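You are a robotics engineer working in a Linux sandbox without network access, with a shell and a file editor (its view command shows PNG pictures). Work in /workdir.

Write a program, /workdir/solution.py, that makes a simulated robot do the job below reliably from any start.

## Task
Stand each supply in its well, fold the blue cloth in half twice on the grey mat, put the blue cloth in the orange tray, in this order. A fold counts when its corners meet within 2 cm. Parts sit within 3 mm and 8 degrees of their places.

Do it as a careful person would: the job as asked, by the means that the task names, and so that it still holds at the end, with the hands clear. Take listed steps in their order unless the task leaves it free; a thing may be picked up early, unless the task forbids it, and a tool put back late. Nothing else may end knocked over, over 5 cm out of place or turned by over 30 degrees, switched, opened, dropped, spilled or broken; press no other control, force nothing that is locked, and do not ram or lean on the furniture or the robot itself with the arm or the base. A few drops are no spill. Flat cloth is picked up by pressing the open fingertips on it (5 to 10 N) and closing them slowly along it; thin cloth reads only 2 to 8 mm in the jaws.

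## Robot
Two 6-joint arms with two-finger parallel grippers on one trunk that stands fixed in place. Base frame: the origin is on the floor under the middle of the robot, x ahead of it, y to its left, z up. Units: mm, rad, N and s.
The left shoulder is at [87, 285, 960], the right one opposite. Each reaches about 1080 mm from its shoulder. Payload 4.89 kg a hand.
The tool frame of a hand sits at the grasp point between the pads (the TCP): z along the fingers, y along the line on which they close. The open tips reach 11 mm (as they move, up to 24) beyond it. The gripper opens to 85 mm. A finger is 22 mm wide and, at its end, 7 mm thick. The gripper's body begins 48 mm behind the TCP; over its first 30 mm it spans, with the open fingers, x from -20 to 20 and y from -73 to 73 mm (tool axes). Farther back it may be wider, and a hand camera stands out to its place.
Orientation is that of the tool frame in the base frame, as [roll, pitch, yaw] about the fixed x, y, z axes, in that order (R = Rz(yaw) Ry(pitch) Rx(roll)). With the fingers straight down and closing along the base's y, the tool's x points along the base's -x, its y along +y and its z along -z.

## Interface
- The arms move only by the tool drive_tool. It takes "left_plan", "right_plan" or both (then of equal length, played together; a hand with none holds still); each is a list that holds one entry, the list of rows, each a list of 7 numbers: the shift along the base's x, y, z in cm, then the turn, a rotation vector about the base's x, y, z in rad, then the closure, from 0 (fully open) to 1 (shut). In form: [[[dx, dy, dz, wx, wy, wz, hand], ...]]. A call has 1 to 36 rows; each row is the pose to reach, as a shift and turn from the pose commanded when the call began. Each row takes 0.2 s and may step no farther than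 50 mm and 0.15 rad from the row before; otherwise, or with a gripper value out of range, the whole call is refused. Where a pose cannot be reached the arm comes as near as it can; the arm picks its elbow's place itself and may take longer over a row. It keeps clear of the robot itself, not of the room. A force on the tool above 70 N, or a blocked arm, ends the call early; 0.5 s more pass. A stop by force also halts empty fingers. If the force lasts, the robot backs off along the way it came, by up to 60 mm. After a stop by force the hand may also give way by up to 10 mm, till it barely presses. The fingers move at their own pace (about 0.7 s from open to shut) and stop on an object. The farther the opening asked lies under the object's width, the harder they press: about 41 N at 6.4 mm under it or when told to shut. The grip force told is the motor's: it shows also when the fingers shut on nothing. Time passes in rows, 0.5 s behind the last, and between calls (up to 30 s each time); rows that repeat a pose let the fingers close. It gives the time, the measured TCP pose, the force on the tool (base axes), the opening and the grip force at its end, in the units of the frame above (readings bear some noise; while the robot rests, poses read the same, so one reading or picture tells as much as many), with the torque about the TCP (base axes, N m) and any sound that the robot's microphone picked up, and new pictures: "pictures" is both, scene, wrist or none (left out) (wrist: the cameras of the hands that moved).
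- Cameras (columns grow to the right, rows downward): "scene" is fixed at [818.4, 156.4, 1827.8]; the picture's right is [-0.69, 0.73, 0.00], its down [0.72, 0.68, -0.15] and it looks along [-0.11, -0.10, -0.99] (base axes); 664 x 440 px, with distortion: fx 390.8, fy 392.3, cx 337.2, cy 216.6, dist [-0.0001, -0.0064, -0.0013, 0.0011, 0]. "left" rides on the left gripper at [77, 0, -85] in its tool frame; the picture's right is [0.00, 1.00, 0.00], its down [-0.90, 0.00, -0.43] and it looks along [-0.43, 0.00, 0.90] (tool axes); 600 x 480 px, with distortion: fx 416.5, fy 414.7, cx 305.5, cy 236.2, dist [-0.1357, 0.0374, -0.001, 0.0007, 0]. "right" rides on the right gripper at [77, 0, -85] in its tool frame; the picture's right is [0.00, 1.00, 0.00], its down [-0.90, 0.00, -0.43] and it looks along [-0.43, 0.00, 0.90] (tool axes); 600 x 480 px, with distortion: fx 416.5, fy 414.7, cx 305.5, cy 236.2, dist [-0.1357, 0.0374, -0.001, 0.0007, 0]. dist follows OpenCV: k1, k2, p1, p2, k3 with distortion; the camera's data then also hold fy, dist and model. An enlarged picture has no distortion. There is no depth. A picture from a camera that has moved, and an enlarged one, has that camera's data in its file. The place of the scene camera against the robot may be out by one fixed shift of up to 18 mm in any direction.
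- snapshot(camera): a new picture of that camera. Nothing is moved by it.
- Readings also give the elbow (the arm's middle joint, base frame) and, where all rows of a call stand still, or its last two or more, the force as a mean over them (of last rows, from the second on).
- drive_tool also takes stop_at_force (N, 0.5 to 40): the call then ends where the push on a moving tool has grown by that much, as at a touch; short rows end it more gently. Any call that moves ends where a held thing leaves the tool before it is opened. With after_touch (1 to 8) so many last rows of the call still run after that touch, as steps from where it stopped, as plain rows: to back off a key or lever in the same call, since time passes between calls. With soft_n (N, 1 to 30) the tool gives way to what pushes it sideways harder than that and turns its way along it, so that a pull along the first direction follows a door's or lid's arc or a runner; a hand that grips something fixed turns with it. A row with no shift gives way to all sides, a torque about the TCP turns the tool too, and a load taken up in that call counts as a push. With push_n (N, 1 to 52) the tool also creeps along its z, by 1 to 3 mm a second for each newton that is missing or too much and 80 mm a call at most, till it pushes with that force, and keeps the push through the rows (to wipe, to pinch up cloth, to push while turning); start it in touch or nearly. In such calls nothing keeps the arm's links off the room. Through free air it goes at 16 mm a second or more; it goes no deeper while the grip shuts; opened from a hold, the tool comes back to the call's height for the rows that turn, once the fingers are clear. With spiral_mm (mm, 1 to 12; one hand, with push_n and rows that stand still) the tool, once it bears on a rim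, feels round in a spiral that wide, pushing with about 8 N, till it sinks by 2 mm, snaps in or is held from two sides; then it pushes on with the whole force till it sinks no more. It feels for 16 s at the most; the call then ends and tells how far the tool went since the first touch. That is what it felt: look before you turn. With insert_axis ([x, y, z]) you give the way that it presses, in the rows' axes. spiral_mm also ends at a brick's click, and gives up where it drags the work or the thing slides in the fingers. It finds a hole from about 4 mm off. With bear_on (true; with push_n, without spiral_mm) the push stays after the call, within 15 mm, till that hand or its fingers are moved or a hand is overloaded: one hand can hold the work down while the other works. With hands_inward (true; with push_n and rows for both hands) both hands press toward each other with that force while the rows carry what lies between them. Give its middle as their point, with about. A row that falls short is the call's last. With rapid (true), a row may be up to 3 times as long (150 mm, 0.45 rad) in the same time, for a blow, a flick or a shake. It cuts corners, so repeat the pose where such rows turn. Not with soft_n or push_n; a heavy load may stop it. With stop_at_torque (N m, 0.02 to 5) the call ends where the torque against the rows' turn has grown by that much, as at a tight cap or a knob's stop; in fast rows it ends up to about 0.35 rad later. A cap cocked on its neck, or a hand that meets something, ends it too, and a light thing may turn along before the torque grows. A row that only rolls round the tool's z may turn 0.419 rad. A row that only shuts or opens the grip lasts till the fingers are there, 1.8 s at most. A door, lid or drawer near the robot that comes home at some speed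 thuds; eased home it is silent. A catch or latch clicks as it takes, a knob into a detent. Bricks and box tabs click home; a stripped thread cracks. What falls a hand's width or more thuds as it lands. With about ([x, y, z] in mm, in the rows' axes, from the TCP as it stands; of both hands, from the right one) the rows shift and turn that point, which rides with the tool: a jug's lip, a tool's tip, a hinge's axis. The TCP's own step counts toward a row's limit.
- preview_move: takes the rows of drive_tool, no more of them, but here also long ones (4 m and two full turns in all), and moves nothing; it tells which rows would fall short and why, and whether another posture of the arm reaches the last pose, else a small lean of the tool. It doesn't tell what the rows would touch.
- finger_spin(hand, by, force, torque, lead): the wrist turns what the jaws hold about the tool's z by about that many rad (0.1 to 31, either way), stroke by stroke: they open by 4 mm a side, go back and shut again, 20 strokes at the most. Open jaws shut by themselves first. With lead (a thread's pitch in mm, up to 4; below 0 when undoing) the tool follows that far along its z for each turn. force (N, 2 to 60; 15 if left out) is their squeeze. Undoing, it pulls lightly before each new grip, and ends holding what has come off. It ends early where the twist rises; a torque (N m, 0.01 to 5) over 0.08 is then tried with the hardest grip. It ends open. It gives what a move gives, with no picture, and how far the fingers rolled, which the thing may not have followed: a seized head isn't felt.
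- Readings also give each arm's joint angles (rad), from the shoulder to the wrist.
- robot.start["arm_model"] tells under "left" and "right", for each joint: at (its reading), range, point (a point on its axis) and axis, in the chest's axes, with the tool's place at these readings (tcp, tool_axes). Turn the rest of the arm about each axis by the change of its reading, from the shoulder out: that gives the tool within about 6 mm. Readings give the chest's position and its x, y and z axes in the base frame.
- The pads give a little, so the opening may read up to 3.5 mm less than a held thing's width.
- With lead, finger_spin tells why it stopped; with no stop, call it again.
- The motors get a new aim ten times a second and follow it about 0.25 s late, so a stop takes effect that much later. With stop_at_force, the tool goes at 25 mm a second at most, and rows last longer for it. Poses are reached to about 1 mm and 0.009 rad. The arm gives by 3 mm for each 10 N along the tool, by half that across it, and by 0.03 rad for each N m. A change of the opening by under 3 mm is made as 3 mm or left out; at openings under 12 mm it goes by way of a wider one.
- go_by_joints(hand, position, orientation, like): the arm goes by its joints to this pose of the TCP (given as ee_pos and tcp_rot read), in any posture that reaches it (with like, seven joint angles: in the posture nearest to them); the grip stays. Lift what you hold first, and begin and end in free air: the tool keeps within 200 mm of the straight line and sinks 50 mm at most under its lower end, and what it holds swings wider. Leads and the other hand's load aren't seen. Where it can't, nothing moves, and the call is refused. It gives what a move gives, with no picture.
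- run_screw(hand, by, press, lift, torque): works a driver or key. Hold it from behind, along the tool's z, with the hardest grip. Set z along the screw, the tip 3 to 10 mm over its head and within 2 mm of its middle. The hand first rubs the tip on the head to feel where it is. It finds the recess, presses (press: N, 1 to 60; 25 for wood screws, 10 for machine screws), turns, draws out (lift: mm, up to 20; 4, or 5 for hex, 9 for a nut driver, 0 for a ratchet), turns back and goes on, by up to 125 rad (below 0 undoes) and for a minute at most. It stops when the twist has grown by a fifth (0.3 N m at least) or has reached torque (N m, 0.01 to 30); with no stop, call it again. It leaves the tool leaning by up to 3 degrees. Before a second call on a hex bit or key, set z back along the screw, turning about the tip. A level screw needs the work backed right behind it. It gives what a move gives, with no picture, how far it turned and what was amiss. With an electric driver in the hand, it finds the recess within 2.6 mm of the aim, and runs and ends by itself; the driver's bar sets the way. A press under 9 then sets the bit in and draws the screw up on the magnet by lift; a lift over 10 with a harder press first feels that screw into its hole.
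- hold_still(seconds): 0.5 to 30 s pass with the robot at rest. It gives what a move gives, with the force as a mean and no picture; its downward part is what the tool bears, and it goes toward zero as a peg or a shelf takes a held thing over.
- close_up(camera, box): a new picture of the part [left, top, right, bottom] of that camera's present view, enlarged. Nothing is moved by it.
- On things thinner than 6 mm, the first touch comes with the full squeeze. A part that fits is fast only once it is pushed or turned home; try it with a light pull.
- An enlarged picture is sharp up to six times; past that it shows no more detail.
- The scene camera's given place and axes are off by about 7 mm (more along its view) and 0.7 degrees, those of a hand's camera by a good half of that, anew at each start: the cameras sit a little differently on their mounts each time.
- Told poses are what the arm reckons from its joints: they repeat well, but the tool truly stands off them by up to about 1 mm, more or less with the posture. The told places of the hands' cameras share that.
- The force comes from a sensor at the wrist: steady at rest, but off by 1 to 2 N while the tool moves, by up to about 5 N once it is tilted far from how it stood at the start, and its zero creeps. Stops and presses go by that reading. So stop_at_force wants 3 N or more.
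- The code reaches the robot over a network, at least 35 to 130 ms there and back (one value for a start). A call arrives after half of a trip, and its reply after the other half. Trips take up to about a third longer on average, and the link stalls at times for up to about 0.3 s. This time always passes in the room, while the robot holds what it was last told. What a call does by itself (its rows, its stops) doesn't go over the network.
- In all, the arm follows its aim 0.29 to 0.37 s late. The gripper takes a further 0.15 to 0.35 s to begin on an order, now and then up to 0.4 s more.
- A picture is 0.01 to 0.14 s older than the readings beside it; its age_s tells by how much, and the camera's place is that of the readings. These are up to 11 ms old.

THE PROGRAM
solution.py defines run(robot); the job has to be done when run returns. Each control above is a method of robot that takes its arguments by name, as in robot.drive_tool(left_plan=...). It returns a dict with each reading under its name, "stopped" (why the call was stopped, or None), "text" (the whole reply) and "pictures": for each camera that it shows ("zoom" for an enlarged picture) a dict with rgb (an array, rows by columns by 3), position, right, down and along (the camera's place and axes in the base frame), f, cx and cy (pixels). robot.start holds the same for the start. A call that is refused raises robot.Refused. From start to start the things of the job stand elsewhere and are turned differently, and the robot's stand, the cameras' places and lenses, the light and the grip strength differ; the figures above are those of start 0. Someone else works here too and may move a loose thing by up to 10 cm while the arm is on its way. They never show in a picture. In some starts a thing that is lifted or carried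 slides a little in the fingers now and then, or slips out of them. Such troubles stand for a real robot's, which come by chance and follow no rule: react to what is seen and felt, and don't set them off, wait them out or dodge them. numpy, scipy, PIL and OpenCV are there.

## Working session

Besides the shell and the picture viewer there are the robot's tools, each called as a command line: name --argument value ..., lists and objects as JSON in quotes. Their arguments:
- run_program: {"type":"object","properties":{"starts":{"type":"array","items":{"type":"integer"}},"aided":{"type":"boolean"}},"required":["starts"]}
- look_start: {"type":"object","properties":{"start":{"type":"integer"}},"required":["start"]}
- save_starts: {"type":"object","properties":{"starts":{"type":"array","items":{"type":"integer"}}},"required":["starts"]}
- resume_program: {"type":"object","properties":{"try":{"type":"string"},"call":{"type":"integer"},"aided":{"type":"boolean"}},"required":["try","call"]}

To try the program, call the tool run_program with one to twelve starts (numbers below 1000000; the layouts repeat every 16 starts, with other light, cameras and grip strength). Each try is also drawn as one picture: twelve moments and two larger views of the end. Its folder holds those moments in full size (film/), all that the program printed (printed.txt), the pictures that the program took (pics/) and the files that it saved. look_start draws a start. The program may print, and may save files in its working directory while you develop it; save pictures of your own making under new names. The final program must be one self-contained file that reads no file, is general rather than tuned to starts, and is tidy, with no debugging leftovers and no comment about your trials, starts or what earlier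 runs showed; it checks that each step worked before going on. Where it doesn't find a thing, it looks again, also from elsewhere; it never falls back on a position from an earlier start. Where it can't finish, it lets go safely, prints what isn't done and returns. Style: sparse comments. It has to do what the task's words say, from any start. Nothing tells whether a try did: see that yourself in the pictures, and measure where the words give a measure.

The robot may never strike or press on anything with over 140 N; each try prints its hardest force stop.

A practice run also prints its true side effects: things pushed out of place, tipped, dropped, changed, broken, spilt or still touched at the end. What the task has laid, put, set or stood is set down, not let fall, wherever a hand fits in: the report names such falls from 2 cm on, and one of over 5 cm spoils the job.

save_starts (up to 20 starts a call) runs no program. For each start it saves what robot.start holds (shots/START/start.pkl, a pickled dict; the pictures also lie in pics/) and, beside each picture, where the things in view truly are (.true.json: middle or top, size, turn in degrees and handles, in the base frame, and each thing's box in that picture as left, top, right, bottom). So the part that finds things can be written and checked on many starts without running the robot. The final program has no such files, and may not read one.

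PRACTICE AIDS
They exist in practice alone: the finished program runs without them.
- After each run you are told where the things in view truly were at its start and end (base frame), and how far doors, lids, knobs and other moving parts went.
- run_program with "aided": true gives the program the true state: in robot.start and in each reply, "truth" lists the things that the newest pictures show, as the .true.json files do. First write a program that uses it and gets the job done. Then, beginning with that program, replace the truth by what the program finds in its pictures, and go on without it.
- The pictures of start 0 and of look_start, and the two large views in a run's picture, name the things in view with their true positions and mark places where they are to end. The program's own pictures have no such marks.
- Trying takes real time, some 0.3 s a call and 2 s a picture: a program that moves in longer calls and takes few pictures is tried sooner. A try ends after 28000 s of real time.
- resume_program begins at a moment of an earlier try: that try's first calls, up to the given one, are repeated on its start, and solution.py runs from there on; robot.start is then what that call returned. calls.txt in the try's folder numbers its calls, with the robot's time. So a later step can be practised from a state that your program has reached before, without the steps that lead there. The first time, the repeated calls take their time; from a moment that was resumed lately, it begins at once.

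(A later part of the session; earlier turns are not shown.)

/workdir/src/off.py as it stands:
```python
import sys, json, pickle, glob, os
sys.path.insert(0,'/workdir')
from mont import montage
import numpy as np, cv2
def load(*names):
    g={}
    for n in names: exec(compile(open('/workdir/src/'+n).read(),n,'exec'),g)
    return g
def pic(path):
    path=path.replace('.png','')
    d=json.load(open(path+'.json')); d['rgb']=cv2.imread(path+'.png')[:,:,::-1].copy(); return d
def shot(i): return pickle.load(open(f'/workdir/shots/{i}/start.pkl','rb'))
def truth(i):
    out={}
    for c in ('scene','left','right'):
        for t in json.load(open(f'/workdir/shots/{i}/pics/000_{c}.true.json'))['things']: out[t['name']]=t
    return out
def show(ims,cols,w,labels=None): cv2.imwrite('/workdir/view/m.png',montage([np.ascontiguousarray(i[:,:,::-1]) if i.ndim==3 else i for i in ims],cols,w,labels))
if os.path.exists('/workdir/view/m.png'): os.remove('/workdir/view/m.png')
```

```bash
cd /workdir && cut -c1-220 runs/038_start32/log.txt | head -90
```

```text
[9] mat [862.183   0.564 743.943  -0.002 175.101 179.95 ] 0.05 {'left': array([-0.41 ,  0.865,  2.533,  0.004, -0.011, -0.007]), 'right': array([ 1.507,  1.231, -1.862, -0.002, -0.009, -0.003]), 'scene': array([ 9.188, -
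[9] table edge 215.0
[32] mat [864.73   -0.9   738.792   0.003 175.199 180.188] 0.13 {'left': array([ 2.296,  0.204,  7.968,  0.003, -0.009, -0.001]), 'right': array([-2.843,  0.133,  2.823, -0.003, -0.013,  0.001]), 'scene': array([ 8.321, 
[32] table edge 215.0
[43] well alcohol bottle Spot(point=array([910.457, 386.252]), angle=0.0, score=0.6651604771614075, lying=0.0)
[43] spot alcohol bottle Spot(point=array([713.563, 353.605]), angle=0.0, score=0.3608739376068115, lying=0.0)
[44] well glue stick Spot(point=array([910.299, 434.252]), angle=0.0, score=0.6065390110015869, lying=0.0)
[44] spot glue stick Spot(point=array([796.96 , 232.878]), angle=0.0, score=0.33498507738113403, lying=0.0)
[44] well dust brush Spot(point=array([910.785, 286.253]), angle=0.0, score=0.5797004103660583, lying=0.0)
[45] spot dust brush Spot(point=array([745.369, 412.71 ]), angle=0.0, score=0.4819354712963104, lying=0.0)
[52] well scouring block Spot(point=array([910.937, 240.253]), angle=np.float64(0.0), score=0.6197938323020935, lying=0.0)
[57] spot scouring block Spot(point=array([739.747, 297.691]), angle=np.float64(0.16), score=0.6089919805526733, lying=0.0)
[58] well grease pot Spot(point=array([910.628, 334.253]), angle=0.0, score=0.6295492053031921, lying=0.0)
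[58] spot grease pot Spot(point=array([833.631, 332.999]), angle=0.0, score=0.6640914082527161, lying=0.0)
[59] COURSE grease pot (np.float64(2.053190840622768), array([833.631, 332.999, 767.792,  -0.   ,   0.   ,   0.   ]), array([910.628, 334.253, 767.792,  -0.   ,   0.   ,   0.   ]), 32)
[72] close Spot(point=array([908.628, 337.253]), angle=np.float64(0.0), score=0.6483945250511169, lying=0.0) [-2.  3.] yaw 1.57
[79] close Spot(point=array([908.628, 333.003]), angle=np.float64(0.0), score=0.7014564275741577, lying=0.0) [-2.   -1.25] yaw -1.57
[85] close Spot(point=array([910.628, 335.503]), angle=np.float64(0.0), score=0.6787984371185303, lying=0.0) [0.   1.25] yaw -0.0
[88] close Spot(point=array([834.381, 334.249]), angle=np.float64(0.0), score=0.6919233798980713, lying=0.0) [0.75 1.25] yaw -0.0
[94|62.1] gripped: L(834.2 333.8 768.5;-0.00 0.00 0.00) F(0.3 0.3 3.3) w31.5 ('841 119 757|834 20 743|895 -69 765|726 4 743', 0.31, 808.0)
[95] TRUE grease pot [834.0, 334.0, 768.0] -11.0 tilt 0
[99|64.6] carried: L(910.1 335.8 815.7;-0.00 0.00 0.00) F(0.3 0.0 0.6) w31.5 ('841 119 757|834 20 743|895 -69 765|726 4 743', 0.31, 808.0)
[100] TRUE grease pot [909.0, 336.0, 815.0] -11.0 tilt 0
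[104|67.4] lower: L(910.4 335.3 776.1;-0.00 0.00 0.00) F(-0.7 0.4 2.5) w31.5 stopped in row 10 (left hand ('841 119 757|834 20 743|895 -69 765|726 4 743', 0.31, 808.0)
[109] TRUE grease pot [910.0, 335.0, 776.0] -11.0 tilt 0
[112] close Spot(point=array([911.628, 336.003]), angle=np.float64(0.0), score=0.8163506388664246, lying=0.0) [1.  0.5] yaw -0.0
[112] DONE grease pot
[118] spot alcohol bottle Spot(point=array([714.563, 353.608]), angle=0.0, score=0.370105117559433, lying=0.0)
[119] spot glue stick Spot(point=array([796.96 , 232.878]), angle=0.0, score=0.3351700007915497, lying=0.0)
[119] spot dust brush Spot(point=array([745.369, 412.71 ]), angle=0.0, score=0.47813618183135986, lying=0.0)
[122] spot scouring block Spot(point=array([739.747, 297.691]), angle=np.float64(0.16), score=0.6020241379737854, lying=0.0)
[122] COURSE glue stick (np.float64(2.059849235283128), array([796.96 , 232.878, 790.792,   0.   ,   0.   ,   0.   ]), array([910.299, 434.252, 790.792,  -0.   ,   0.   ,   0.   ]), 26)
[129] close Spot(point=array([910.549, 435.252]), angle=np.float64(0.0), score=0.6718629598617554, lying=0.0) [0.25 1.  ] yaw -0.0
[132] close Spot(point=array([796.46 , 234.378]), angle=np.float64(0.0), score=0.7213189601898193, lying=0.0) [-0.5  1.5] yaw 0.0
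[138|91.7] gripped: L(796.5 234.6 790.8;0.00 -0.00 0.00) F(0.5 0.2 1.2) w25.5 ('841 119 757|834 20 743|895 -69 765|726 4 743', 0.31, 808.0)
[139] TRUE glue stick [796.0, 235.0, 784.0] -140.0 tilt 0
[144|95.9] carried: L(910.3 435.7 839.2;0.00 -0.00 0.00) F(1.3 -0.4 0.5) w25.5 ('841 119 757|834 20 743|895 -69 765|726 4 743', 0.31, 808.0)
[146] TRUE glue stick [910.0, 436.0, 832.0] -140.0 tilt 0
[149|98.7] lower: L(910.4 435.1 798.8;0.00 -0.00 0.00) F(1.3 -0.1 1.8) w25.5 stopped in row 10 (left hand ('841 119 757|834 20 743|895 -69 765|726 4 743', 0.31, 808.0)
[154] TRUE glue stick [910.0, 435.0, 792.0] -140.0 tilt 0
[157] close Spot(point=array([912.299, 436.002]), angle=np.float64(0.0), score=0.7779601812362671, lying=0.0) [1.75 0.75] yaw -0.0
[157] DONE glue stick
[164] spot alcohol bottle Spot(point=array([713.563, 353.605]), angle=0.0, score=0.37036269903182983, lying=0.0)
[165] spot dust brush Spot(point=array([745.369, 412.71 ]), angle=0.0, score=0.49393194913864136, lying=0.0)
[167] spot scouring block Spot(point=array([738.747, 297.687]), angle=np.float64(0.16), score=0.5934449434280396, lying=0.0)
[167] COURSE alcohol bottle (np.float64(2.3494343811606813), array([713.563, 353.605, 781.792,  -1.309,   0.   ,  -0.   ]), array([910.457, 386.252, 781.792,  -1.309,   0.   ,  -0.   ]), 38)
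[175] close Spot(point=array([909.457, 385.502]), angle=np.float64(0.0), score=0.6450448632240295, lying=0.0) [-1.   -0.75] yaw -1.31
[179] close Spot(point=array([713.313, 354.355]), angle=np.float64(0.0), score=0.7492650747299194, lying=0.0) [-0.25  0.75] yaw -1.31
[185|122.8] gripped: L(713.3 354.8 781.9;-1.31 -0.00 0.00) F(0.6 -0.6 0.9) w37.5 ('841 119 757|834 20 743|895 -69 765|726 4 743', 0.31, 808.0)
[187] TRUE alcohol bottle [714.0, 355.0, 792.0] -173.0 tilt 0
[191|126.8] carried: L(909.3 386.0 829.4;-1.31 -0.00 0.00) F(1.0 0.3 -0.1) w37.5 ('841 119 757|834 20 743|895 -69 765|726 4 743', 0.31, 808.0)
[193] TRUE alcohol bottle [909.0, 387.0, 839.0] -173.0 tilt 0
[197|129.6] lower: L(909.9 386.1 790.2;-1.31 -0.00 0.00) F(0.7 0.3 1.5) w37.5 stopped in row 10 (left hand ('841 119 757|834 20 743|895 -69 765|726 4 743', 0.31, 808.0)
[201] TRUE alcohol bottle [910.0, 387.0, 800.0] -173.0 tilt 0
[204] close Spot(point=array([910.707, 384.002]), angle=np.float64(0.0), score=0.7789242267608643, lying=0.0) [ 1.25 -1.5 ] yaw -1.31
[204] DONE alcohol bottle
[210] spot dust brush Spot(point=array([745.369, 412.71 ]), angle=0.0, score=0.47030991315841675, lying=0.0)
[213] spot scouring block Spot(point=array([739.747, 297.691]), angle=np.float64(0.16), score=0.5937995314598083, lying=0.0)
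[213] COURSE scouring block (np.float64(2.114912843106179), array([739.747, 297.691, 769.792,   0.16 ,   0.   ,   0.   ]), array([910.937, 240.253, 769.792,   0.   ,   0.   ,   0.   ]), 24)
[221] close Spot(point=array([910.187, 242.503]), angle=np.float64(0.007000000000000117), score=0.6776005029678345, lying=0.0) [-0.75  2.25] yaw 0.0
[227] close Spot(point=array([738.997, 298.441]), angle=np.float64(0.17400000000000013), score=0.6213719248771667, lying=0.0) [-0.75  0.75] yaw 0.16
[232|154.0] gripped: L(738.6 298.7 769.7;0.18 -0.00 0.00) F(0.8 0.4 0.9) w23.9 ('841 119 757|834 20 743|895 -69 765|726 4 743', 0.31, 808.0)
[233] TRUE scouring block [739.0, 299.0, 770.0] -80.0 tilt 0
[238|157.7] carried: L(909.6 242.6 816.9;0.01 0.00 0.00) F(0.9 1.1 0.3) w23.9 ('841 119 757|834 20 743|895 -69 765|726 4 743', 0.31, 808.0)
[239] TRUE scouring block [910.0, 243.0, 818.0] -89.0 tilt 0
[241|159.6] lower: L(909.2 242.1 799.5;0.01 0.00 0.00) F(-0.2 -0.7 1.2) w23.9 stopped in row 6 (left hand) ('841 119 757|834 20 743|895 -69 765|726 4 743', 0.31, 808.0)
[269|178.5] spiral: L(907.2 242.4 778.1;0.01 0.03 -0.01) F(19.4 -2.0 6.7) w23.9 the left tool went since the first touch: [-2.7, 0.3, 0.5] ('841 119 757|834 20 743|895 -69 765|726 4 743', 0.31, 808.0)
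[272] TRUE scouring block [908.0, 242.0, 779.0] -89.0 tilt 2
[276] TRUE scouring block [908.0, 242.0, 778.0] -90.0 tilt 0
[280] close Spot(point=array([909.437, 243.503]), angle=np.float64(2.220446049250313e-16), score=0.7746756076812744, lying=0.0) [-0.75  1.  ] yaw 0.01
[280] DONE scouring block
[287] spot dust brush Spot(point=array([745.365, 413.71 ]), angle=0.0, score=0.4759528934955597, lying=0.0)
[287] COURSE dust brush (np.float64(2.555737511835754), array([745.365, 413.71 , 766.792,  -0.262,   0.   ,  -0.   ]), array([910.785, 286.253, 766.792,  -1.571,  -0.   ,  -0.   ]), 19.0)
[292] close Spot(point=array([909.035, 286.253]), angle=np.float64(0.0), score=0.7479182481765747, lying=0.0) [-1.75  0.  ] yaw -1.57
[297] close Spot(point=array([746.365, 413.21 ]), angle=np.float64(0.0), score=0.5489014983177185, lying=0.0) [ 1.  -0.5] yaw -0.26
[304|201.8] gripped: L(740.3 414.5 761.3;-0.26 -0.02 0.01) F(0.5 0.0 0.9) w18.9 ('841 119 757|834 20 743|895 -69 765|726 4 743', 0.31, 808.0)
[306] TRUE dust brush [747.0, 413.0, 779.0] -75.0 tilt 0
[312|205.9] carried: L(902.4 287.5 808.8;-1.57 0.00 0.03) F(0.3 0.6 0.7) w18.9 ('841 119 757|834 20 743|895 -69 765|726 4 743', 0.31, 808.0)
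[313] TRUE dust brush [903.0, 281.0, 827.0] -150.0 tilt 0
[316|207.8] lower: L(902.7 287.0 793.3;-1.57 0.00 0.03) F(0.6 -0.2 1.8) w18.9 stopped in row 6 (left hand) ('841 119 757|834 20 743|895 -69 765|726 4 743', 0.31, 808.0)
[344|225.8] spiral: L(908.3 293.2 771.9;-1.57 0.00 0.04) F(2.2 0.7 8.4) w18.9 the left tool went since the first touch: [5.4, 5.5, -21.2] ('841 119 757|834 20 743|895 -69 765|726 4 743', 0.31, 808.0)
[346] TRUE dust brush [909.0, 286.0, 790.0] -150.0 tilt 1
[351] TRUE dust brush [909.0, 287.0, 787.0] -151.0 tilt 0
[354] close Spot(point=array([908.785, 284.753]), angle=np.float64(0.0), score=0.5400285720825195, lying=0.0) [-0.25 -1.5 ] yaw -1.57
[354] DONE dust brush
```

```bash
cd /workdir && for s in 36 37; do echo == $s; grep -v "spot\|well" runs/038_start$s/log.txt | cut -c1-200 | tail -42; done
```

```text
== 36
[167] COURSE grease pot (np.float64(2.2689880816326062), array([ 692.672, -274.578,  769.624,    0.262,    0.   ,    0.   ]), array([ 846.649, -371.02 ,  769.624,    0.785,    0.   ,    0.   ]), 32)
[175] close Spot(point=array([ 844.649, -369.02 ]), angle=np.float64(0.0), score=0.5686118602752686, lying=0.0) [-2.  2.] yaw 0.79
[179] close Spot(point=array([ 692.422, -274.578]), angle=np.float64(0.0), score=0.635055661201477, lying=0.0) [-0.25  0.  ] yaw 0.26
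[185|126.8] gripped: R(693.5 -274.7 769.3;0.27 0.00 0.00) F(-0.4 -0.2 -0.5) w32.1 ('692 -513 743|635 -599 743|606 -702 746|533 -524 743', 0.33, 798.0)
[186] TRUE grease pot [693.0, -275.0, 768.0] 82.0 tilt 0
[191|130.5] carried: R(845.0 -369.1 817.1;0.79 0.00 0.00) F(-0.2 -0.6 -1.4) w32.1 ('692 -513 743|635 -599 743|606 -702 746|533 -524 743', 0.33, 798.0)
[193] TRUE grease pot [845.0, -370.0, 816.0] 112.0 tilt 0
[197|133.4] lower: R(844.9 -369.3 777.3;0.79 0.00 0.00) F(-0.2 -0.8 0.5) w32.1 stopped in row 10 (right han ('692 -513 743|635 -599 743|606 -702 746|533 -524 743', 0.33, 798.0)
[201] TRUE grease pot [845.0, -370.0, 776.0] 112.0 tilt 0
[205] close Spot(point=array([ 845.399, -368.02 ]), angle=np.float64(0.0), score=0.6791782975196838, lying=0.0) [0.75 1.  ] yaw 0.79
[205] DONE grease pot
[214] COURSE glue stick (np.float64(2.6874636060299766), array([ 947.346, -229.388,  794.274,    0.262,    0.145,    0.039]), array([ 918.785, -299.686,  794.274,    0.524,    0.13 ,    0.075]), 26)
[221] close Spot(point=array([ 909.486, -322.436]), angle=np.float64(0.0), score=0.31898438930511475, lying=0.0) [ -8. -22.] yaw 0.52
[225] close Spot(point=array([ 946.647, -229.776]), angle=np.float64(0.0), score=0.6361771821975708, lying=0.0) [ 0.75 -0.  ] yaw 0.26
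[231|158.3] gripped: R(948.3 -228.7 794.2;0.26 0.14 0.04) F(-1.5 0.3 -1.0) w25.5 ('692 -513 743|635 -599 743|606 -702 746|533 -524 743', 0.33, 798.0)
[232] TRUE glue stick [947.0, -229.0, 784.0] -8.0 tilt 1
[236|161.8] carried: R(910.8 -321.5 894.2;0.52 0.13 0.08) F(-0.4 0.4 -1.6) w25.5 ('692 -513 743|635 -599 743|606 -702 746|533 -524 743', 0.33, 798.0)
[237] TRUE glue stick [910.0, -322.0, 884.0] 7.0 tilt 0
[242|165.8] lower: R(911.5 -321.0 826.0;0.52 0.13 0.08) F(-0.9 0.2 0.1) w25.5 stopped in row 16 (right han ('692 -513 743|635 -599 743|606 -702 746|533 -524 743', 0.33, 798.0)
[270|183.1] spiral: R(908.2 -326.6 825.5;0.52 0.14 0.08) F(2.8 -2.3 5.6) w25.5 the right tool went since the first touch: [-3.5, -5.1, -0.7] ('692 -513 743|635 -599 743|606 -702 746|533 -524 743', 0.3
[272] TRUE glue stick [909.0, -326.0, 816.0] 6.0 tilt 9
[282|190.9] lower: R(946.3 -227.5 794.8;0.27 0.13 0.05) F(-1.0 0.5 -0.3) w25.5 stopped in row 21 (right han ('692 -513 743|635 -599 743|606 -702 746|533 -524 743', 0.33, 798.0)
[287] TRUE glue stick [953.0, -226.0, 784.0] -8.0 tilt 0
[291] close Spot(point=array([ 888.486, -327.436]), angle=np.float64(0.0), score=0.36174318194389343, lying=0.0) [-21.  -5.] yaw 0.52
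[291] FAILED glue stick
[302] COURSE scouring block (np.float64(3.207287454012363), array([871.917, -80.444, 771.624,   0.589,   0.   ,   0.   ]), array([ 779.357, -436.661,  771.624,    0.749,    0.   ,    0.   ]), 46.0)
[310] close Spot(point=array([ 778.357, -435.161]), angle=np.float64(2.355), score=0.4971919059753418, lying=0.0) [-1.   1.5] yaw 0.75
[319] close Spot(point=array([873.417, -81.694]), angle=np.float64(2.2020000000000004), score=0.42490318417549133, lying=0.0) [ 1.5  -1.25] yaw 0.59
[325|221.2] gripped: R(873.0 -81.6 771.5;0.63 -0.00 -0.00) F(0.0 -0.3 0.0) w45.9 ('692 -513 743|635 -599 743|606 -702 746|533 -524 743', 0.33, 798.0)
[326] TRUE scouring block [874.0, -81.0, 770.0] -144.0 tilt 0
[334|227.6] carried: R(778.0 -435.2 871.9;0.79 0.00 0.00) F(0.4 0.0 -0.5) w45.9 ('692 -513 743|635 -599 743|606 -702 746|533 -524 743', 0.33, 798.0)
[335] TRUE scouring block [779.0, -435.0, 870.0] -135.0 tilt 0
[340|231.7] lower: R(778.1 -435.5 802.2;0.79 0.00 0.00) F(-0.5 -0.6 -0.8) w45.9 stopped in row 17 (right han ('692 -513 743|635 -599 743|606 -702 746|533 -524 743', 0.33, 798.0)
[354|240.1] spiral: R(777.9 -437.8 780.1;0.78 -0.00 0.01) F(-1.0 0.7 -0.4) w45.9 the right tool went since the first touch: [0.2, -2.3, 0.3] stopped in row 2 (right hand): it sank and bears again, or 
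[356] TRUE scouring block [779.0, -437.0, 778.0] -135.0 tilt 1
[361] TRUE scouring block [779.0, -437.0, 778.0] -135.0 tilt 0
[364] close Spot(point=array([ 778.357, -435.911]), angle=np.float64(2.348), score=0.6597931981086731, lying=0.0) [ 0.   -0.75] yaw 0.78
[364] DONE scouring block
[372] COURSE dust brush (np.float64(2.3280484408873026), array([ 826.341, -259.968,  768.624,    0.262,    0.   ,    0.   ]), array([ 812.647, -404.9  ,  768.624,    0.785,    0.   ,    0.   ]), 19.0)
[377] close Spot(point=array([ 811.147, -402.15 ]), angle=np.float64(0.0), score=0.4796338677406311, lying=0.0) [-1.5   2.75] yaw 0.79
[381] close Spot(point=array([ 813.841, -263.718]), angle=np.float64(0.0), score=0.4030492901802063, lying=0.0) [-12.5   -3.75] yaw 0.26
[381] FAILED dust brush
== 37
[253|164.9] gripped: L(735.4 198.2 784.3;-0.52 -0.00 -0.00) F(-0.2 0.7 0.3) w37.2 ('872 100 743|911 12 743|1003 -34 743|819 -42 743', 0.31, 796.0)
[255] TRUE alcohol bottle [736.0, 198.0, 793.0] -3.0 tilt 2
[262|169.8] carried: L(909.2 383.9 832.1;-1.57 -0.00 -0.00) F(-0.6 0.3 -1.3) w37.2 ('872 100 743|911 12 743|1003 -34 743|819 -42 743', 0.31, 796.0)
[263] TRUE alcohol bottle [909.0, 384.0, 841.0] -63.0 tilt 2
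[265|171.7] lower: L(909.3 384.4 814.4;-1.57 -0.00 0.00) F(-0.3 1.2 0.6) w37.2 stopped in row 6 (left hand) ('872 100 743|911 12 743|1003 -34 743|819 -42 743', 0.31, 796.0)
[273|176.5] spiral: L(909.4 387.2 791.5;-1.57 0.00 0.03) F(-0.3 0.0 0.7) w37.2 the left tool went since the first touch: [0.3, 1.9, -22.9] stopped in row 2 (left hand): it sank and bears again, or is 
[274] TRUE alcohol bottle [909.0, 387.0, 800.0] -63.0 tilt 1
[278] TRUE alcohol bottle [909.0, 386.0, 800.0] -63.0 tilt 0
[281] close Spot(point=array([908.561, 382.443]), angle=np.float64(0.0), score=0.7353953123092651, lying=0.0) [-0.25 -1.5 ] yaw -1.57
[281] DONE alcohol bottle
[287] COURSE dust brush (np.float64(2.6938778431206765), array([825.685, 460.244, 769.754,  -0.   ,   0.   ,   0.   ]), array([910.141, 286.946, 769.754,  -1.571,  -0.   ,  -0.   ]), 19.0)
[292] close Spot(point=array([908.641, 284.946]), angle=np.float64(0.0), score=0.7036516666412354, lying=0.0) [-1.5 -2. ] yaw -1.57
[297] close Spot(point=array([815.685, 459.494]), angle=np.float64(0.0), score=0.411640465259552, lying=0.0) [-10.    -0.75] yaw -0.0
[297] FAILED dust brush
[303] COURSE dust brush (np.float64(2.693271115611142), array([818.719, 456.186, 769.754,   0.   ,   0.   ,   0.   ]), array([910.141, 286.946, 769.754,  -1.571,  -0.   ,  -0.   ]), 19.0)
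[309] close Spot(point=array([908.641, 284.946]), angle=np.float64(0.0), score=0.6952188014984131, lying=0.0) [-1.5 -2. ] yaw -1.57
[315] close Spot(point=array([814.719, 459.186]), angle=np.float64(0.0), score=0.4645218253135681, lying=0.0) [-4.  3.] yaw 0.0
[322|210.5] gripped: L(815.5 459.3 769.6;0.00 0.01 0.00) F(-0.2 0.0 -0.2) w18.4 ('872 100 743|911 12 743|1003 -34 743|819 -42 743', 0.31, 796.0)
[324] TRUE dust brush [828.0, 460.0, 779.0] -52.0 tilt 0
[329|215.2] carried: L(908.9 285.1 817.6;-1.57 0.00 -0.00) F(-0.6 0.1 -0.8) w18.4 ('872 100 743|911 12 743|1003 -34 743|819 -42 743', 0.31, 796.0)
[331] TRUE dust brush [909.0, 273.0, 827.0] -142.0 tilt 0
[333|216.9] lower: L(909.0 284.9 801.5;-1.57 0.00 -0.00) F(-1.1 -0.2 0.7) w18.4 stopped in row 6 (left hand) ('872 100 743|911 12 743|1003 -34 743|819 -42 743', 0.31, 796.0)
[357|234.2] spiral: L(904.0 286.7 801.5;-1.57 0.00 -0.01) F(-1.2 -3.0 8.9) w18.4 the left tool went since the first touch: [-5.0, 1.8, -0.1] ('872 100 743|911 12 743|1003 -34 743|819 -42 743', 0.31, 7
[359] TRUE dust brush [904.0, 275.0, 811.0] -142.0 tilt 0
[368|241.1] lower: L(814.7 460.6 770.0;-0.00 -0.01 0.00) F(-0.5 0.5 0.2) w18.4 stopped in row 11 (left hand ('872 100 743|911 12 743|1003 -34 743|819 -42 743', 0.31, 796.0)
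[372] TRUE dust brush [826.0, 461.0, 779.0] -52.0 tilt 0
[377] close Spot(point=array([908.641, 304.946]), angle=np.float64(0.0), score=0.8452363014221191, lying=0.0) [ 0. 20.] yaw -1.57
[377] FAILED dust brush
[384] COURSE dust brush (np.float64(2.5532448375623558), array([818.719, 456.186, 769.754,   0.   ,   0.   ,   0.   ]), array([908.641, 284.946, 769.754,  -1.571,  -0.   ,  -0.   ]), 19.0)
[389] close Spot(point=array([908.641, 285.196]), angle=np.float64(0.0), score=0.6748213768005371, lying=0.0) [0.   0.25] yaw -1.57
[393] close Spot(point=array([814.219, 458.686]), angle=np.float64(0.0), score=0.44259461760520935, lying=0.0) [-4.5  2.5] yaw 0.0
[399|267.4] gripped: L(813.5 458.7 769.3;0.01 0.00 -0.00) F(-0.5 0.1 -0.6) w18.0 ('872 100 743|911 12 743|1003 -34 743|819 -42 743', 0.31, 796.0)
[401] TRUE dust brush [826.0, 459.0, 779.0] -52.0 tilt 0
[407|272.1] carried: L(908.0 285.3 817.3;-1.57 0.00 0.00) F(-0.7 0.3 -0.5) w18.0 ('872 100 743|911 12 743|1003 -34 743|819 -42 743', 0.31, 796.0)
[408] TRUE dust brush [908.0, 273.0, 827.0] -142.0 tilt 0
[410|273.8] lower: L(908.1 285.2 801.8;-1.57 0.00 0.00) F(-0.8 0.0 0.0) w18.0 stopped in row 6 (left hand) ('872 100 743|911 12 743|1003 -34 743|819 -42 743', 0.31, 796.0)
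[433|291.1] spiral: L(903.5 287.1 801.5;-1.57 -0.00 -0.01) F(-1.8 -2.2 7.0) w18.0 the left tool went since the first touch: [-4.7, 2.1, -0.1] ('872 100 743|911 12 743|1003 -34 743|819 -42 743', 0.31, 
[435] TRUE dust brush [903.0, 275.0, 811.0] -142.0 tilt 0
[443|298.0] lower: L(813.9 459.6 770.0;0.00 -0.01 -0.00) F(-0.6 0.4 0.4) w18.0 stopped in row 11 (left hand ('872 100 743|911 12 743|1003 -34 743|819 -42 743', 0.31, 796.0)
[447] TRUE dust brush [826.0, 460.0, 779.0] -52.0 tilt 0
[453] close Spot(point=array([908.641, 304.696]), angle=np.float64(0.0), score=0.8420935273170471, lying=0.0) [ 0.  19.5] yaw -1.57
[453] FAILED dust brush
```

```bash
cd /workdir && cat kv.py; ls runs/038_start37/ | head -50; python3 kv.py 4 400 'runs/038_start37/k02*_near.pkl' 2>&1 | tail -3
```

```text
# show views saved in keep() pickles: kv.py COLS W glob...
import sys; sys.path.insert(0,'/workdir/src')
from off import *
ims=[];lab=[]
for pat in sys.argv[3:]:
    pat,*sel=pat.split('@')
    for f in sorted(glob.glob('/workdir/runs/'+pat))[:int(sel[1]) if len(sel)>1 else None]:
        d=pickle.load(open(f,'rb')); vs=d[0] if isinstance(d,tuple) else d
        for i,v in enumerate(vs):
            if sel and sel[0] and str(i) not in sel[0]: continue
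            ims.append(v[0]['rgb'][::-1,::-1] if v[0]['down'][2]>.3 else v[0]['rgb']); lab.append(f.split('start')[1][:-4])
show(ims,int(sys.argv[1]),int(sys.argv[2]),lab)
bench.pkl
calls.txt
film
film.png
k001_sup.pkl
k002_near.pkl
k003_near.pkl
k004_near.pkl
k005_near.pkl
k006_near.pkl
k007_sup.pkl
k008_near.pkl
k009_near.pkl
k010_near.pkl
k011_sup.pkl
k012_near.pkl
k013_near.pkl
k014_near.pkl
k015_sup.pkl
k016_near.pkl
k017_near.pkl
k018_near.pkl
k019_sup.pkl
k020_near.pkl
k021_near.pkl
k022_sup.pkl
k023_near.pkl
k024_near.pkl
k025_near.pkl
k026_sup.pkl
k027_near.pkl
k028_near.pkl
k029_near.pkl
log.txt
pics
printed.txt
solution.py
  File "/workdir/mont.py", line 4, in montage
    h=max(int(round(im.shape[0]*w/im.shape[1])) for im in ims)
ValueError: max() iterable argument is empty
```

```bash
cd /workdir && python3 kv.py 3 600 '038_start37/k019_sup.pkl' '038_start37/k02[015]_near.pkl' '038_start36/k012_near.pkl' 2>&1 | tail -3
```

```text
(no output)
```

View /workdir/view/m.png

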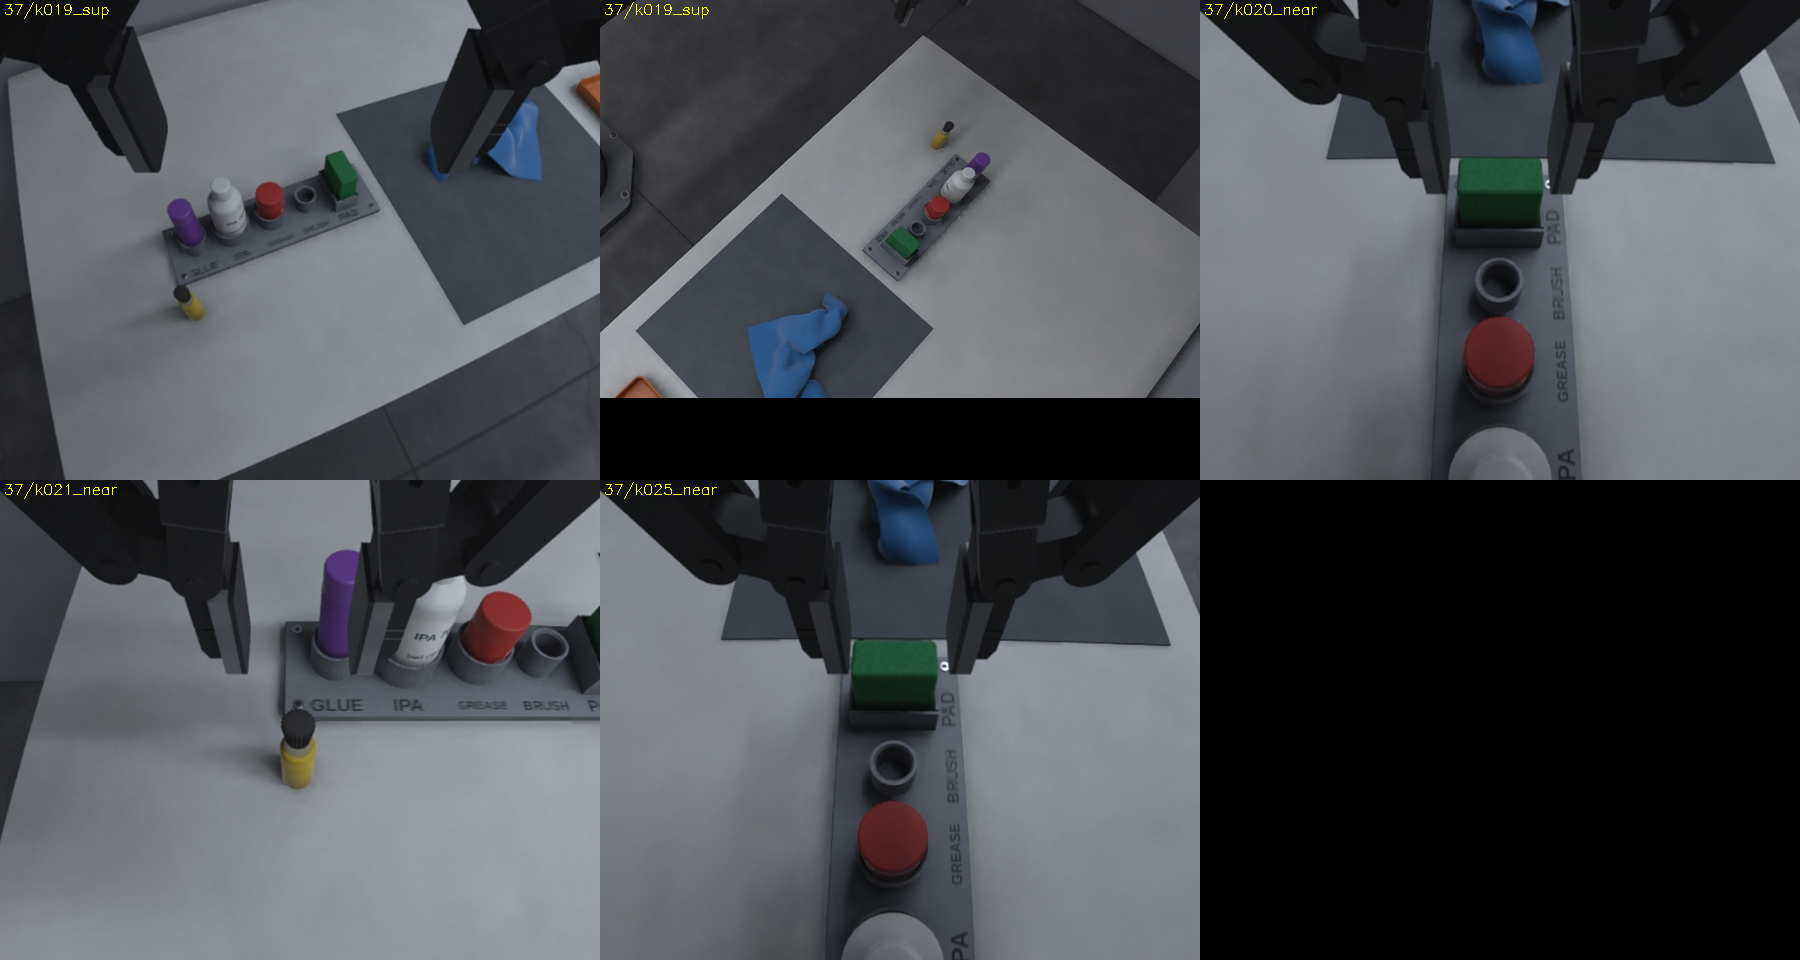

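```bash
cd /workdir && cat src/d_see.py; sed -n 1,250p src/e_cloth.py
```

```text
# ---------------------------------------------------------------- seeing the cloth

SIDE = 250.0
TRAY_SIDE = 200.0
TRAY_HEIGHT = 20.0
Corner = namedtuple("Corner", "point inward quality")
Shape = namedtuple("Shape", "centre angle sides fill outline")


def blueness(view, white):
    shares = balanced(cv2.GaussianBlur(view.rgb.astype(np.float32), (0, 0), 0.8) + 4, white)
    return shares[..., 2] - shares[..., 0]


def cloth_outline(view, white, near, z):
    """The cloth's silhouette in pixels, or None."""
    blue = blueness(view, white)
    lead = blue - np.maximum(0.48 * ndimage.maximum_filter(blue, 5), 0.05)
    mask = np.uint8(cv2.resize(lead, None, fx=3, fy=3, interpolation=cv2.INTER_CUBIC) > 0)
    mask = cv2.morphologyEx(mask, cv2.MORPH_CLOSE, cv2.getStructuringElement(cv2.MORPH_ELLIPSE, (15, 15)))
    for contour in sorted(cv2.findContours(mask, cv2.RETR_EXTERNAL, cv2.CHAIN_APPROX_NONE)[0],
                          key=cv2.contourArea, reverse=True)[:4]:
        pixels = (contour[:, 0] - 1) / 3
        outline = view.on_level(pixels, z)
        if area(outline) > 2500 and norm(outline.mean(0) - near) < 300:
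            return pixels
    return None


def area(outline):
    return abs(cv2.contourArea(outline.astype(np.float32)))


def evenly(outline):
    """The outline anticlockwise, with a point each millimetre."""
    outline = ndimage.gaussian_filter1d(outline, 2.0, axis=0, mode="wrap")
    if cv2.contourArea(outline.astype(np.float32), True) < 0:
        outline = outline[::-1]
    closed = np.vstack([outline, outline[:1]])
    way = np.r_[0, np.cumsum(np.linalg.norm(np.diff(closed, axis=0), axis=1))]
    return np.stack([np.interp(np.arange(0, way[-1]), way, column) for column in closed.T], -1)


def cross(a, b):
    return a[..., 0] * b[..., 1] - a[..., 1] * b[..., 0]


def tips(outline):
    """Pointed places of an even outline: apex, the two edges' directions and bluntness."""
    ahead, behind = np.roll(outline, -7, 0) - outline, outline - np.roll(outline, 7, 0)
    bend = np.arctan2(cross(behind, ahead), (ahead * behind).sum(1))
    found = []
    for i in np.flatnonzero((bend > 0.55) & (bend == ndimage.maximum_filter1d(bend, 13, mode="wrap"))):
        lines = []
        for sign in (1, -1):
            points = outline[(i + sign * np.arange(3, 19)) % len(outline)]
            _, spread, axes = np.linalg.svd(points - points.mean(0))
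            lines.append((points.mean(0), axes[0] * np.sign(axes[0] @ (points[-1] - points[0])), spread[1] / 4))
        (p, u, crooked_u), (q, v, crooked_v) = lines
        if cross(u, v) > 0.25:
            apex = p + u * cross(q - p, v) / cross(u, v)
            blunt = np.linalg.norm(outline - apex, axis=1).min() * norm(u - v)
            found.append((apex, u, v, blunt + 3 * (crooked_u + crooked_v)))
    return found


def beyond(points, centre, halves):
    """How far the points lie outside a parallelogram (negative inside); halves lead to the middles of its sides."""
    normals = np.linalg.inv(halves)
    return ((abs((points - centre) @ normals) - 1) / np.linalg.norm(normals, axis=0)).max(-1)


def fit_sheet(shape, side=None):
    """Middle and halves of the parallelogram that most of the outline runs along, with equal sides if given."""
    def halves(x):
        return np.array([half if side is None else unit(half) * side / 2 for half in x[2:].reshape(2, 2)])

    axes = np.array([along(shape.angle), across(along(shape.angle))])
    shifts = [np.zeros(2)] if side is None else [(side - shape.sides) / 2 * s for s in product((-1, 1), repeat=2)]
    fits = [optimize.least_squares(lambda x: beyond(shape.outline[::3], x[:2], halves(x)),
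                                   np.r_[shape.centre + shift @ axes, (axes * shape.sides[:, None] / 2).ravel()],
                                   loss="cauchy", f_scale=2.5) for shift in shifts]
    x = min(fits, key=lambda fit: fit.cost).x
    return x[:2], halves(x)


def meeting(rays):
    """The point nearest to the rays, each an origin and a direction."""
    flats = [np.eye(len(way)) - np.outer(unit(way), unit(way)) for _, way in rays]
    return np.linalg.lstsq(sum(flats), sum(flat @ origin for flat, (origin, _) in zip(flats, rays)), rcond=None)[0]


def quadrangle(shape):
    """Where the corners of a nearly flat sheet belong, going by the edges that lead to each."""
    centre, halves = fit_sheet(shape)
    shares = (shape.outline - centre) @ np.linalg.inv(halves)
    corners = []
    for signs in np.array([(1, 1), (-1, 1), (-1, -1), (1, -1)]):
        edges = []
        for out, on in permutations((shares * signs).T):
            points = shape.outline[(on > 0.1 * out) & (on < 0.75 * out)].astype(np.float32)
            edges.append(cv2.fitLine(points, cv2.DIST_HUBER, 0, 0.01, 0.01).reshape(2, 2)[::-1])
        corners.append(meeting(edges))
    return np.array(corners)


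class Sight:
    """The cloth as several cameras see it at one time."""

    def __init__(self, views, whites, near, z):
        self.z = z
        seen = [(view, cloth_outline(view, whites[view.camera], near, z)) for view in views]
        self.views = [view for view, pixels in seen if pixels is not None]
        self.outlines = [evenly(view.on_level(pixels, z)) for view, pixels in seen if pixels is not None]

    def shape(self):
        """The rectangle around what all cameras take for cloth."""
        grid = Grid(self.outlines[0].mean(0), 260, 1.0)
        votes = []
        for view, outline in zip(self.views, self.outlines):
            inside = cv2.fillPoly(np.zeros(grid.points.shape[:2], np.uint8), [np.int32(grid.cell(outline).round())], 1)
            votes.append(np.where(view.shows(at(grid.points, self.z)), 4 * inside.astype(int) - 3, 0))
        mask = (sum(votes) > 0).astype(np.uint8)
        contour = max(cv2.findContours(mask, cv2.RETR_EXTERNAL, cv2.CHAIN_APPROX_NONE)[0], key=len)
        outline = evenly(grid.place(contour[:, 0]))
        centre, sides, degrees = cv2.minAreaRect(outline.astype(np.float32))
        angle = np.radians(degrees + 90 * (sides[1] > sides[0]))
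        return Shape(np.array(centre), angle, np.sort(sides)[::-1], area(outline) / np.prod(sides), outline)

    def corners(self, shape):
        """Corners of the silhouette on which at least two cameras agree, best first."""
        marks = [(view, *tip) for view, outline in zip(self.views, self.outlines) for tip in tips(outline)
                 if view.shows(at(tip[0], self.z), 12)]
        found = []
        for group in (*combinations(marks, 3), *combinations(marks, 2)):
            if len({mark[0] for mark in group}) < len(group):
                continue
            rays = [(view.pos, at(apex, self.z) - view.pos) for view, apex, *_ in group]
            point = meeting(rays)
            height = point[2] - self.z
            if not -9 < height < 45 or max(norm(np.cross(point - o, unit(way))) for o, way in rays) > 2 * len(group):
                continue
            inward = unit(sum(unit(u + v) * unit(way)[2] ** 8 for (_, _, u, v, _), (_, way) in zip(group, rays)))
            quality = sum(np.exp(-((np.arccos(u @ v) - 1.62) / 0.5) ** 2) / (1 + (blunt / 5) ** 2)
                          for _, _, u, v, blunt in group)
            fan = [point[:2] + r * turned(inward, a) for r, a in product((12, 22, 32), np.linspace(-0.5, 0.5, 5))]
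            flat = np.mean([cv2.pointPolygonTest(shape.outline.astype(np.float32), p, False) > 0 for p in fan])
            found.append(Corner(point, inward, quality * (0.3 + 0.7 * flat ** 2) / (1 + (max(height, 0) / 40) ** 2)))
        kept = []
        for corner in sorted(found, key=lambda corner: -corner.quality):
            if all(norm(corner.point - other.point) > 15 for other in kept):
                kept.append(corner)
        return kept


def orange(view, bench, grid):
    shares = balanced(view.sample(at(grid.points, bench.table + TRAY_HEIGHT)), bench.white[view.camera])
    return (shares[..., 0] > 0.47) & (shares[..., 1] > shares[..., 2] + 0.04)


def find_tray(view, bench):
    """Middle and direction of the tray, or None."""
    grid = Grid(bench.middle, 600, 2.0, bench.angle)
    for blob in blobs(orange(view, bench, grid), 2000):
        centre, sides, degrees = cv2.minAreaRect(grid.points[blob].astype(np.float32))
        note("tray", centre, sides, degrees)
        if abs(np.subtract(sides, TRAY_SIDE)).max() < 14:
            return np.array(centre), np.radians(degrees)
    return None


# ---------------------------------------------------------------- handling the cloth

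# Fingertips on the cloth: the point between them, the heading they close along, the heading that is to lie
# along the line of the hands, the stroke that leads to the point, and where a leaning hand goes in further.
Hold = namedtuple("Hold", "point axis way stroke deeper", defaults=(None, np.zeros(2), np.zeros(2)))

# The cloth ends as a rectangle of width and length that begins margin before the line of the hands.
# It is drawn over the mat by drag; with a span, the hands are first parted about that far, till it is taut.
Job = namedtuple("Job", "width length margin drag span")
SPREAD = Job(SIDE, SIDE, 20.0, 30.0, 190.0)
TRIANGLE = Job(320.0, 177.0, 0.0, 30.0, 285.0)
DRAW_OUT = Job(130.0, 310.0, 15.0, 0.0, None)
Course = namedtuple("Course", "steps frames")
CORNER_INSET = 24.0
PINCH_OPENING = 48.0
PRESS_OPENING = 70.0
PAT_OPENING = 12.0
FLAT_OPENING = 75.0
FLAT_PITCHES = (0.15, 0.3, 0.45, 0.6)
SIDE_OVERHANG = 16.0
TIP_OVERHANG = 30.0
EDGE_GAP = 3.0
FOLD_INSET = 20.0
FOLD_OVER = 0.0


def corner_hold(point, inward, inset, turn=np.pi / 2):
    """A hold across a corner; turn is the angle from the line of the hands to the corner's inward direction."""
    return Hold(point[:2] + inset * unit(inward), heading(inward) + np.pi / 2, heading(inward) - turn,
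                deeper=unit(inward))


def flat_pose(point, way, pitch, splay, flip):
    """Jaws around a sheet that leaves them toward way, pitch below level; splay turns the fingers in its plane."""
    ahead, side = at(np.cos(pitch) * along(way), -np.sin(pitch)), at(across(along(way)), 0)
    y, z = flip * np.cross(ahead, side), np.cos(splay) * ahead + np.sin(splay) * side
    return pose_of(point - PAD_HALF_WIDTH * abs(np.sin(splay)) * ahead, np.c_[np.cross(y, z), y, z])


class FromAbove:
    """What the fingertips do on top of the cloth: pinch it up and lay it out, tug it, slide it."""

    def __init__(self, bench):
        self.bench, self.body, self.plan = bench, bench.body, bench.plan
        self.z = bench.z + 2

    def grasps(self, holds):
        """Ways for the hands to take the holds, as cost and poses in the holds' order, cheapest first."""
        found = []
        for order, flips in product(permutations(HANDS, len(holds)), product((1, -1), repeat=len(holds))):
            wishes = {}
            for hand, hold, flip in zip(order, holds, flips):
                pose = self.body.arm[hand].unwound(make_pose(at(hold.point, self.z), hold.axis + flip * np.pi / 2))
                wishes[hand] = Wish(pose[:3], pose[3], level=True, hold=hold)
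            cost, frame = self.plan.frame(wishes)
            if frame:
                found.append((cost, {h: frame[h] for h in order}))
        return sorted(found, key=lambda grasp: grasp[0])

    def places(self, job):
        """Cost, middle and direction of the spots on the mat where the cloth can lie."""
        found = []
        for turn, x, y in product(np.arange(8) * np.pi / 4, (-75, -45, -15, 20), (-35, 0, 35)):
            half = np.max([abs(turned([job.length / 2, sign * job.width / 2], turn)) for sign in (1, -1)], 0)
            centre, angle = self.bench.middle + turned([x, y], self.bench.angle), self.bench.angle + turn
            hem = [[*centre + turned([job.length / 2 + job.drag, side], angle), self.z + 40, 25]
                   for side in np.linspace(-0.5, 0.5, 7) * job.width]
            if (abs(np.array([x + 18, y])) + half < MAT_HALF + [12, 0]).all() and gap(np.array(hem), self.plan.things) > 0:
                found.append(((abs(x + 15) + abs(y)) / 400 + 0.02 * abs(wrap(turn)), centre, angle))
        return sorted(found, key=lambda place: place[0])

    def sweep(self, holds, grasp, job, centre, angle):
        """Wishes that lift the holds, bring them over the spot and lay the cloth down behind them."""
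        points = np.array([pose[:2] for pose in grasp.values()])
        middle, chord = points.mean(0), points[-1] - points[0]
        first = heading(chord) if len(holds) == 2 else holds[0].way
        turn = wrap(angle - np.pi / 2 - first)
        hang = job.length - 0.6 * job.margin
        line = centre - along(angle) * (job.length / 2 - job.margin)
        top = line + along(angle) * (hang + job.drag)

        def step(centre, part, apart, height, level=False):
            return {h: Wish(at(centre + sign * apart / 2 * along(first + part * turn), pose[2] + height),
                            pose[3] + part * (turn - wrap(hold.way - first)),
                            (pose[4:] @ along(pose[3]), 0.0), level)
                    for (h, pose), hold, sign in zip(grasp.items(), holds, (-1, 1))}

        close = np.clip(norm(chord) - 30, 95, job.span - 60) if job.span else norm(chord)
        span = job.span or close
        return [step(middle, 0, (close + norm(chord)) / 2, 50), step(middle, 0, close, hang),
                step((middle + top) / 2, 0.5, close, hang + 25), step(top, 1, close, hang + 25),
                step(top, 1, span, hang + 25), step(top, 1, span, hang - 12 - 0.1 * job.drag),
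                step((top + line) / 2, 1, span, hang * 0.42), step(line, 1, span, 7, True)]

    def course(self, holds, job):
        """The cheapest course from the holds to a spot on the mat."""
        least, best = np.inf, None
        grasps = self.grasps(holds)
        for (cost, centre, angle), (more, grasp) in product(self.places(job), grasps):
            steps = self.sweep(holds, grasp, job, centre, angle)
            limit = 2 * (least - cost - more)
            if limit > 0 and self.plan.frames(steps[-1:], None, limit)[1]:
                total, frames = self.plan.frames(steps, grasp, limit)
                if frames:
                    least, best = cost + more + total / 2 - 0.05, Course(steps, [grasp] + frames)
        note("plan", job[:2], least, *([(h, p.round(2)) for h, p in f.items()] for f in (best.frames if best else [])[::8]))
        return best

    def hover(self, frame, opening):
        """Brings the hands over the frame."""
        return any(self.plan.approach({h: raised(pose, height) for h, pose in frame.items()}, opening) for height in (70, 40))

    def touch(self, frame, opening):
        """Sets the open fingertips on the cloth."""
        if not self.hover(frame, opening):
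            return False
        self.body.follow({h: raised(pose, 3 - tip_retreat(opening)) for h, pose in frame.items()}, speed=90)
        return True

    def rise(self, hands):
        self.body.follow({h: raised(self.body.aim[h], 70) for h in hands}, speed=110)

    def held(self, hands):
        return all(self.body.width(h) > 0.8 for h in hands)

    def pinch(self, hands):
        """Presses the fingertips down and closes them slowly along the cloth."""
        body = self.body
        body.grip(hands, *[PINCH_OPENING] * 5, *np.arange(PINCH_OPENING, -1, -4), 0, push_n=8)
        rep(body, "pinch", hands)
        body.follow({h: raised(body.aim[h], 14) for h in hands}, speed=40, opening=0)
        rep(body, "lifted", hands)
        return self.held(hands)

    def stretch(self, course):
        """Parts the hands till the cloth is taut; gives the frames that lay it down at that span."""
        body, frame = self.body, course.frames[5]
        first, second = frame.values()
        ways = {h: sign * unit(second[:3] - first[:3]) for h, sign in zip(frame, (-1, 1))}
        wide = {h: shifted(frame[h], 20 * ways[h]) for h in frame}
        body.follow(frame, *[wide] * self.plan.passable(frame, wide), speed=12, stop_at_force=3.5)
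        rep(body, "taut", frame)
        extra = np.mean([(body.aim[h] - frame[h])[:3] @ ways[h] for h in frame]) - 3
        note("extra", extra)
        for level in (True, False):
            steps = [{h: wish._replace(point=wish.point + extra * ways[h], level=level and wish.level)
                      for h, wish in step.items()} for step in course.steps[5:]]
            frames = self.plan.frames(steps, {h: body.aim[h] for h in frame})[1]
            if frames:
                return frames
        note("NOREPLAN")
        return [{h: shifted(pose, np.clip(extra, -4, 0) * ways[h]) for h, pose in f.items()} for f in course.frames[6:]]

    def lay_out(self, course, job):
        body, frames = self.body, course.frames
        hands = list(frames[0])
        if not self.touch(frames[0], PINCH_OPENING):
            return
        if self.pinch(hands):
            if body.follow(*frames[1:5], speed=110, dwell=3):
                rep(body, "STOPPED", hands)
                self.plan.travel(frames[4])
            rep(body, "up", hands)
            frames = self.stretch(course) if job.span and self.held(hands) else frames[5:]
            if body.follow(*frames, speed=90, dwell=1):
                rep(body, "STOPPED", hands)
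                body.follow(frames[-1], speed=90)
            rep(body, "down", hands)
        body.grip(hands, 15, 30, 45, 60)
        self.rise(hands)

    def tug(self, ends, amount):
        """Presses on two points and draws them apart."""
        body, way = self.body, unit(ends[1] - ends[0])
        holds = [Hold(end + sign * amount / 2 * way, heading(way) + np.pi / 2, stroke=sign * amount / 2 * way)
                 for end, sign in zip(ends, (-1, 1))]
        for _, frame in self.grasps(holds)[:2]:
            strokes = {h: hold.stroke for h, hold in zip(frame, holds)}
            if self.touch({h: shifted(frame[h], -strokes[h]) for h in frame}, 30):
                body.grip(frame, *[30] * 4, push_n=4)
                body.follow({h: shifted(body.aim[h], strokes[h]) for h in frame}, speed=10, push_n=4, stop_at_force=6)
                rep(body, "tugged", frame)
                eased = {h: shifted(body.aim[h], at(-unit(strokes[h]), 2)) for h in frame}
                body.follow(eased, {h: raised(eased[h], 70) for h in frame}, speed=110)
                return True
        return False

    def slide(self, holds, *stations):
        """Presses on the holds and takes their middle through stations of place and turn."""
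        body, centre = self.body, np.mean([hold.point for hold in holds], 0)
        rows = np.array([[*centre, 0.0]] + [[*place, turn] for place, turn in stations])
        rows = np.vstack([np.linspace(a, b, 3 + int(abs(b[2] - a[2]) / 0.2))[1:] for a, b in zip(rows, rows[1:])])
        least, best = np.inf, None
        for cost, grasp in self.grasps(holds):
            steps = [{h: Wish(at(row[:2] + turned(hold.point - centre, row[2]), self.z), pose[3] + row[2], level=True, hold=hold)
                      for (h, pose), hold in zip(grasp.items(), holds)} for row in rows]
            more, frames = self.plan.frames(steps, grasp, least - cost)
            if frames:
                least, best = cost + more, [grasp] + frames
        note("shove", least, len(holds), stations)
        if best is None or not self.touch(best[0], PRESS_OPENING):
            return False
        body.grip(best[0], *[PRESS_OPENING] * 5, push_n=4)
        sunk = {h: body.aim[h][2] - pose[2] for h, pose in best[0].items()}
        body.follow(*({h: raised(frame[h], sunk[h]) for h in sunk} for frame in best[1:]), speed=50, dwell=1, push_n=4)
        rep(body, "slid", sunk)
        self.rise(sunk)
        return True

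    def pat(self, tip, inward, z):
        """Presses down the layers at a corner, coming over them from the inside."""
        body, inward = self.body, unit(inward)
        for axis in heading(inward) + np.array([0.5, 0.25, 0.75]) * np.pi:
            for _, frame in self.grasps([Hold(tip + 12 * inward, axis, stroke=-25 * inward)]):
                (hand, pose), = frame.items()
                pose = raised(pose, z - self.z)
                if self.hover({hand: shifted(pose, 25 * inward)}, PAT_OPENING):
                    body.move(hand, shifted(pose, at(25 * inward, 30)), raised(pose, 12), speed=70)
                    body.grip([hand], *[PAT_OPENING] * 8, push_n=8)
                    rep(body, "pat", [hand])
                    return self.rise([hand])


class FromTheEdge:
    """Takes what overhangs the table's edge between the flat fingers, which holds every layer in its place.

    A path is a cost and rows of point, way and pitch.
    """

    def __init__(self, bench):
        self.bench, self.body, self.plan = bench, bench.body, bench.plan
        self.z = bench.z + 2

    def before_edge(self, point, way):
        return point - way * (self.bench.inland(point) + EDGE_GAP) / (way @ self.bench.forward)

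    def fold_paths(self, near, far, pull):
        """Paths that draw the cloth nearer by pull and bring its overhanging point near onto the point far."""
        way = unit(far - near)
        start = self.before_edge(far, way)
        chord = far + near - 2 * start + FOLD_OVER * way
        arc = [at(start, self.z)] + [at(start - pull * self.bench.forward + part * chord, self.z + height) for part, height
                                     in ((0, 3 + pull / 4), (0.03, 28), (0.22, 72), (0.5, 85), (0.8, 62), (1, 16))]
        paths = []
        for first, last in product(FLAT_PITCHES, (2.2, 1.9, 1.6, 1.3, 1.0, 0.75)):
            pitches = np.minimum([first, first + pull / 150, first + 0.15 + pull / 150, 1.1, 1.65, 2.0, last], last)
            paths.append((first + (2.2 - last) / 2, [(point, heading(way), pitch) for point, pitch in zip(arc, pitches)]))
        return paths
```

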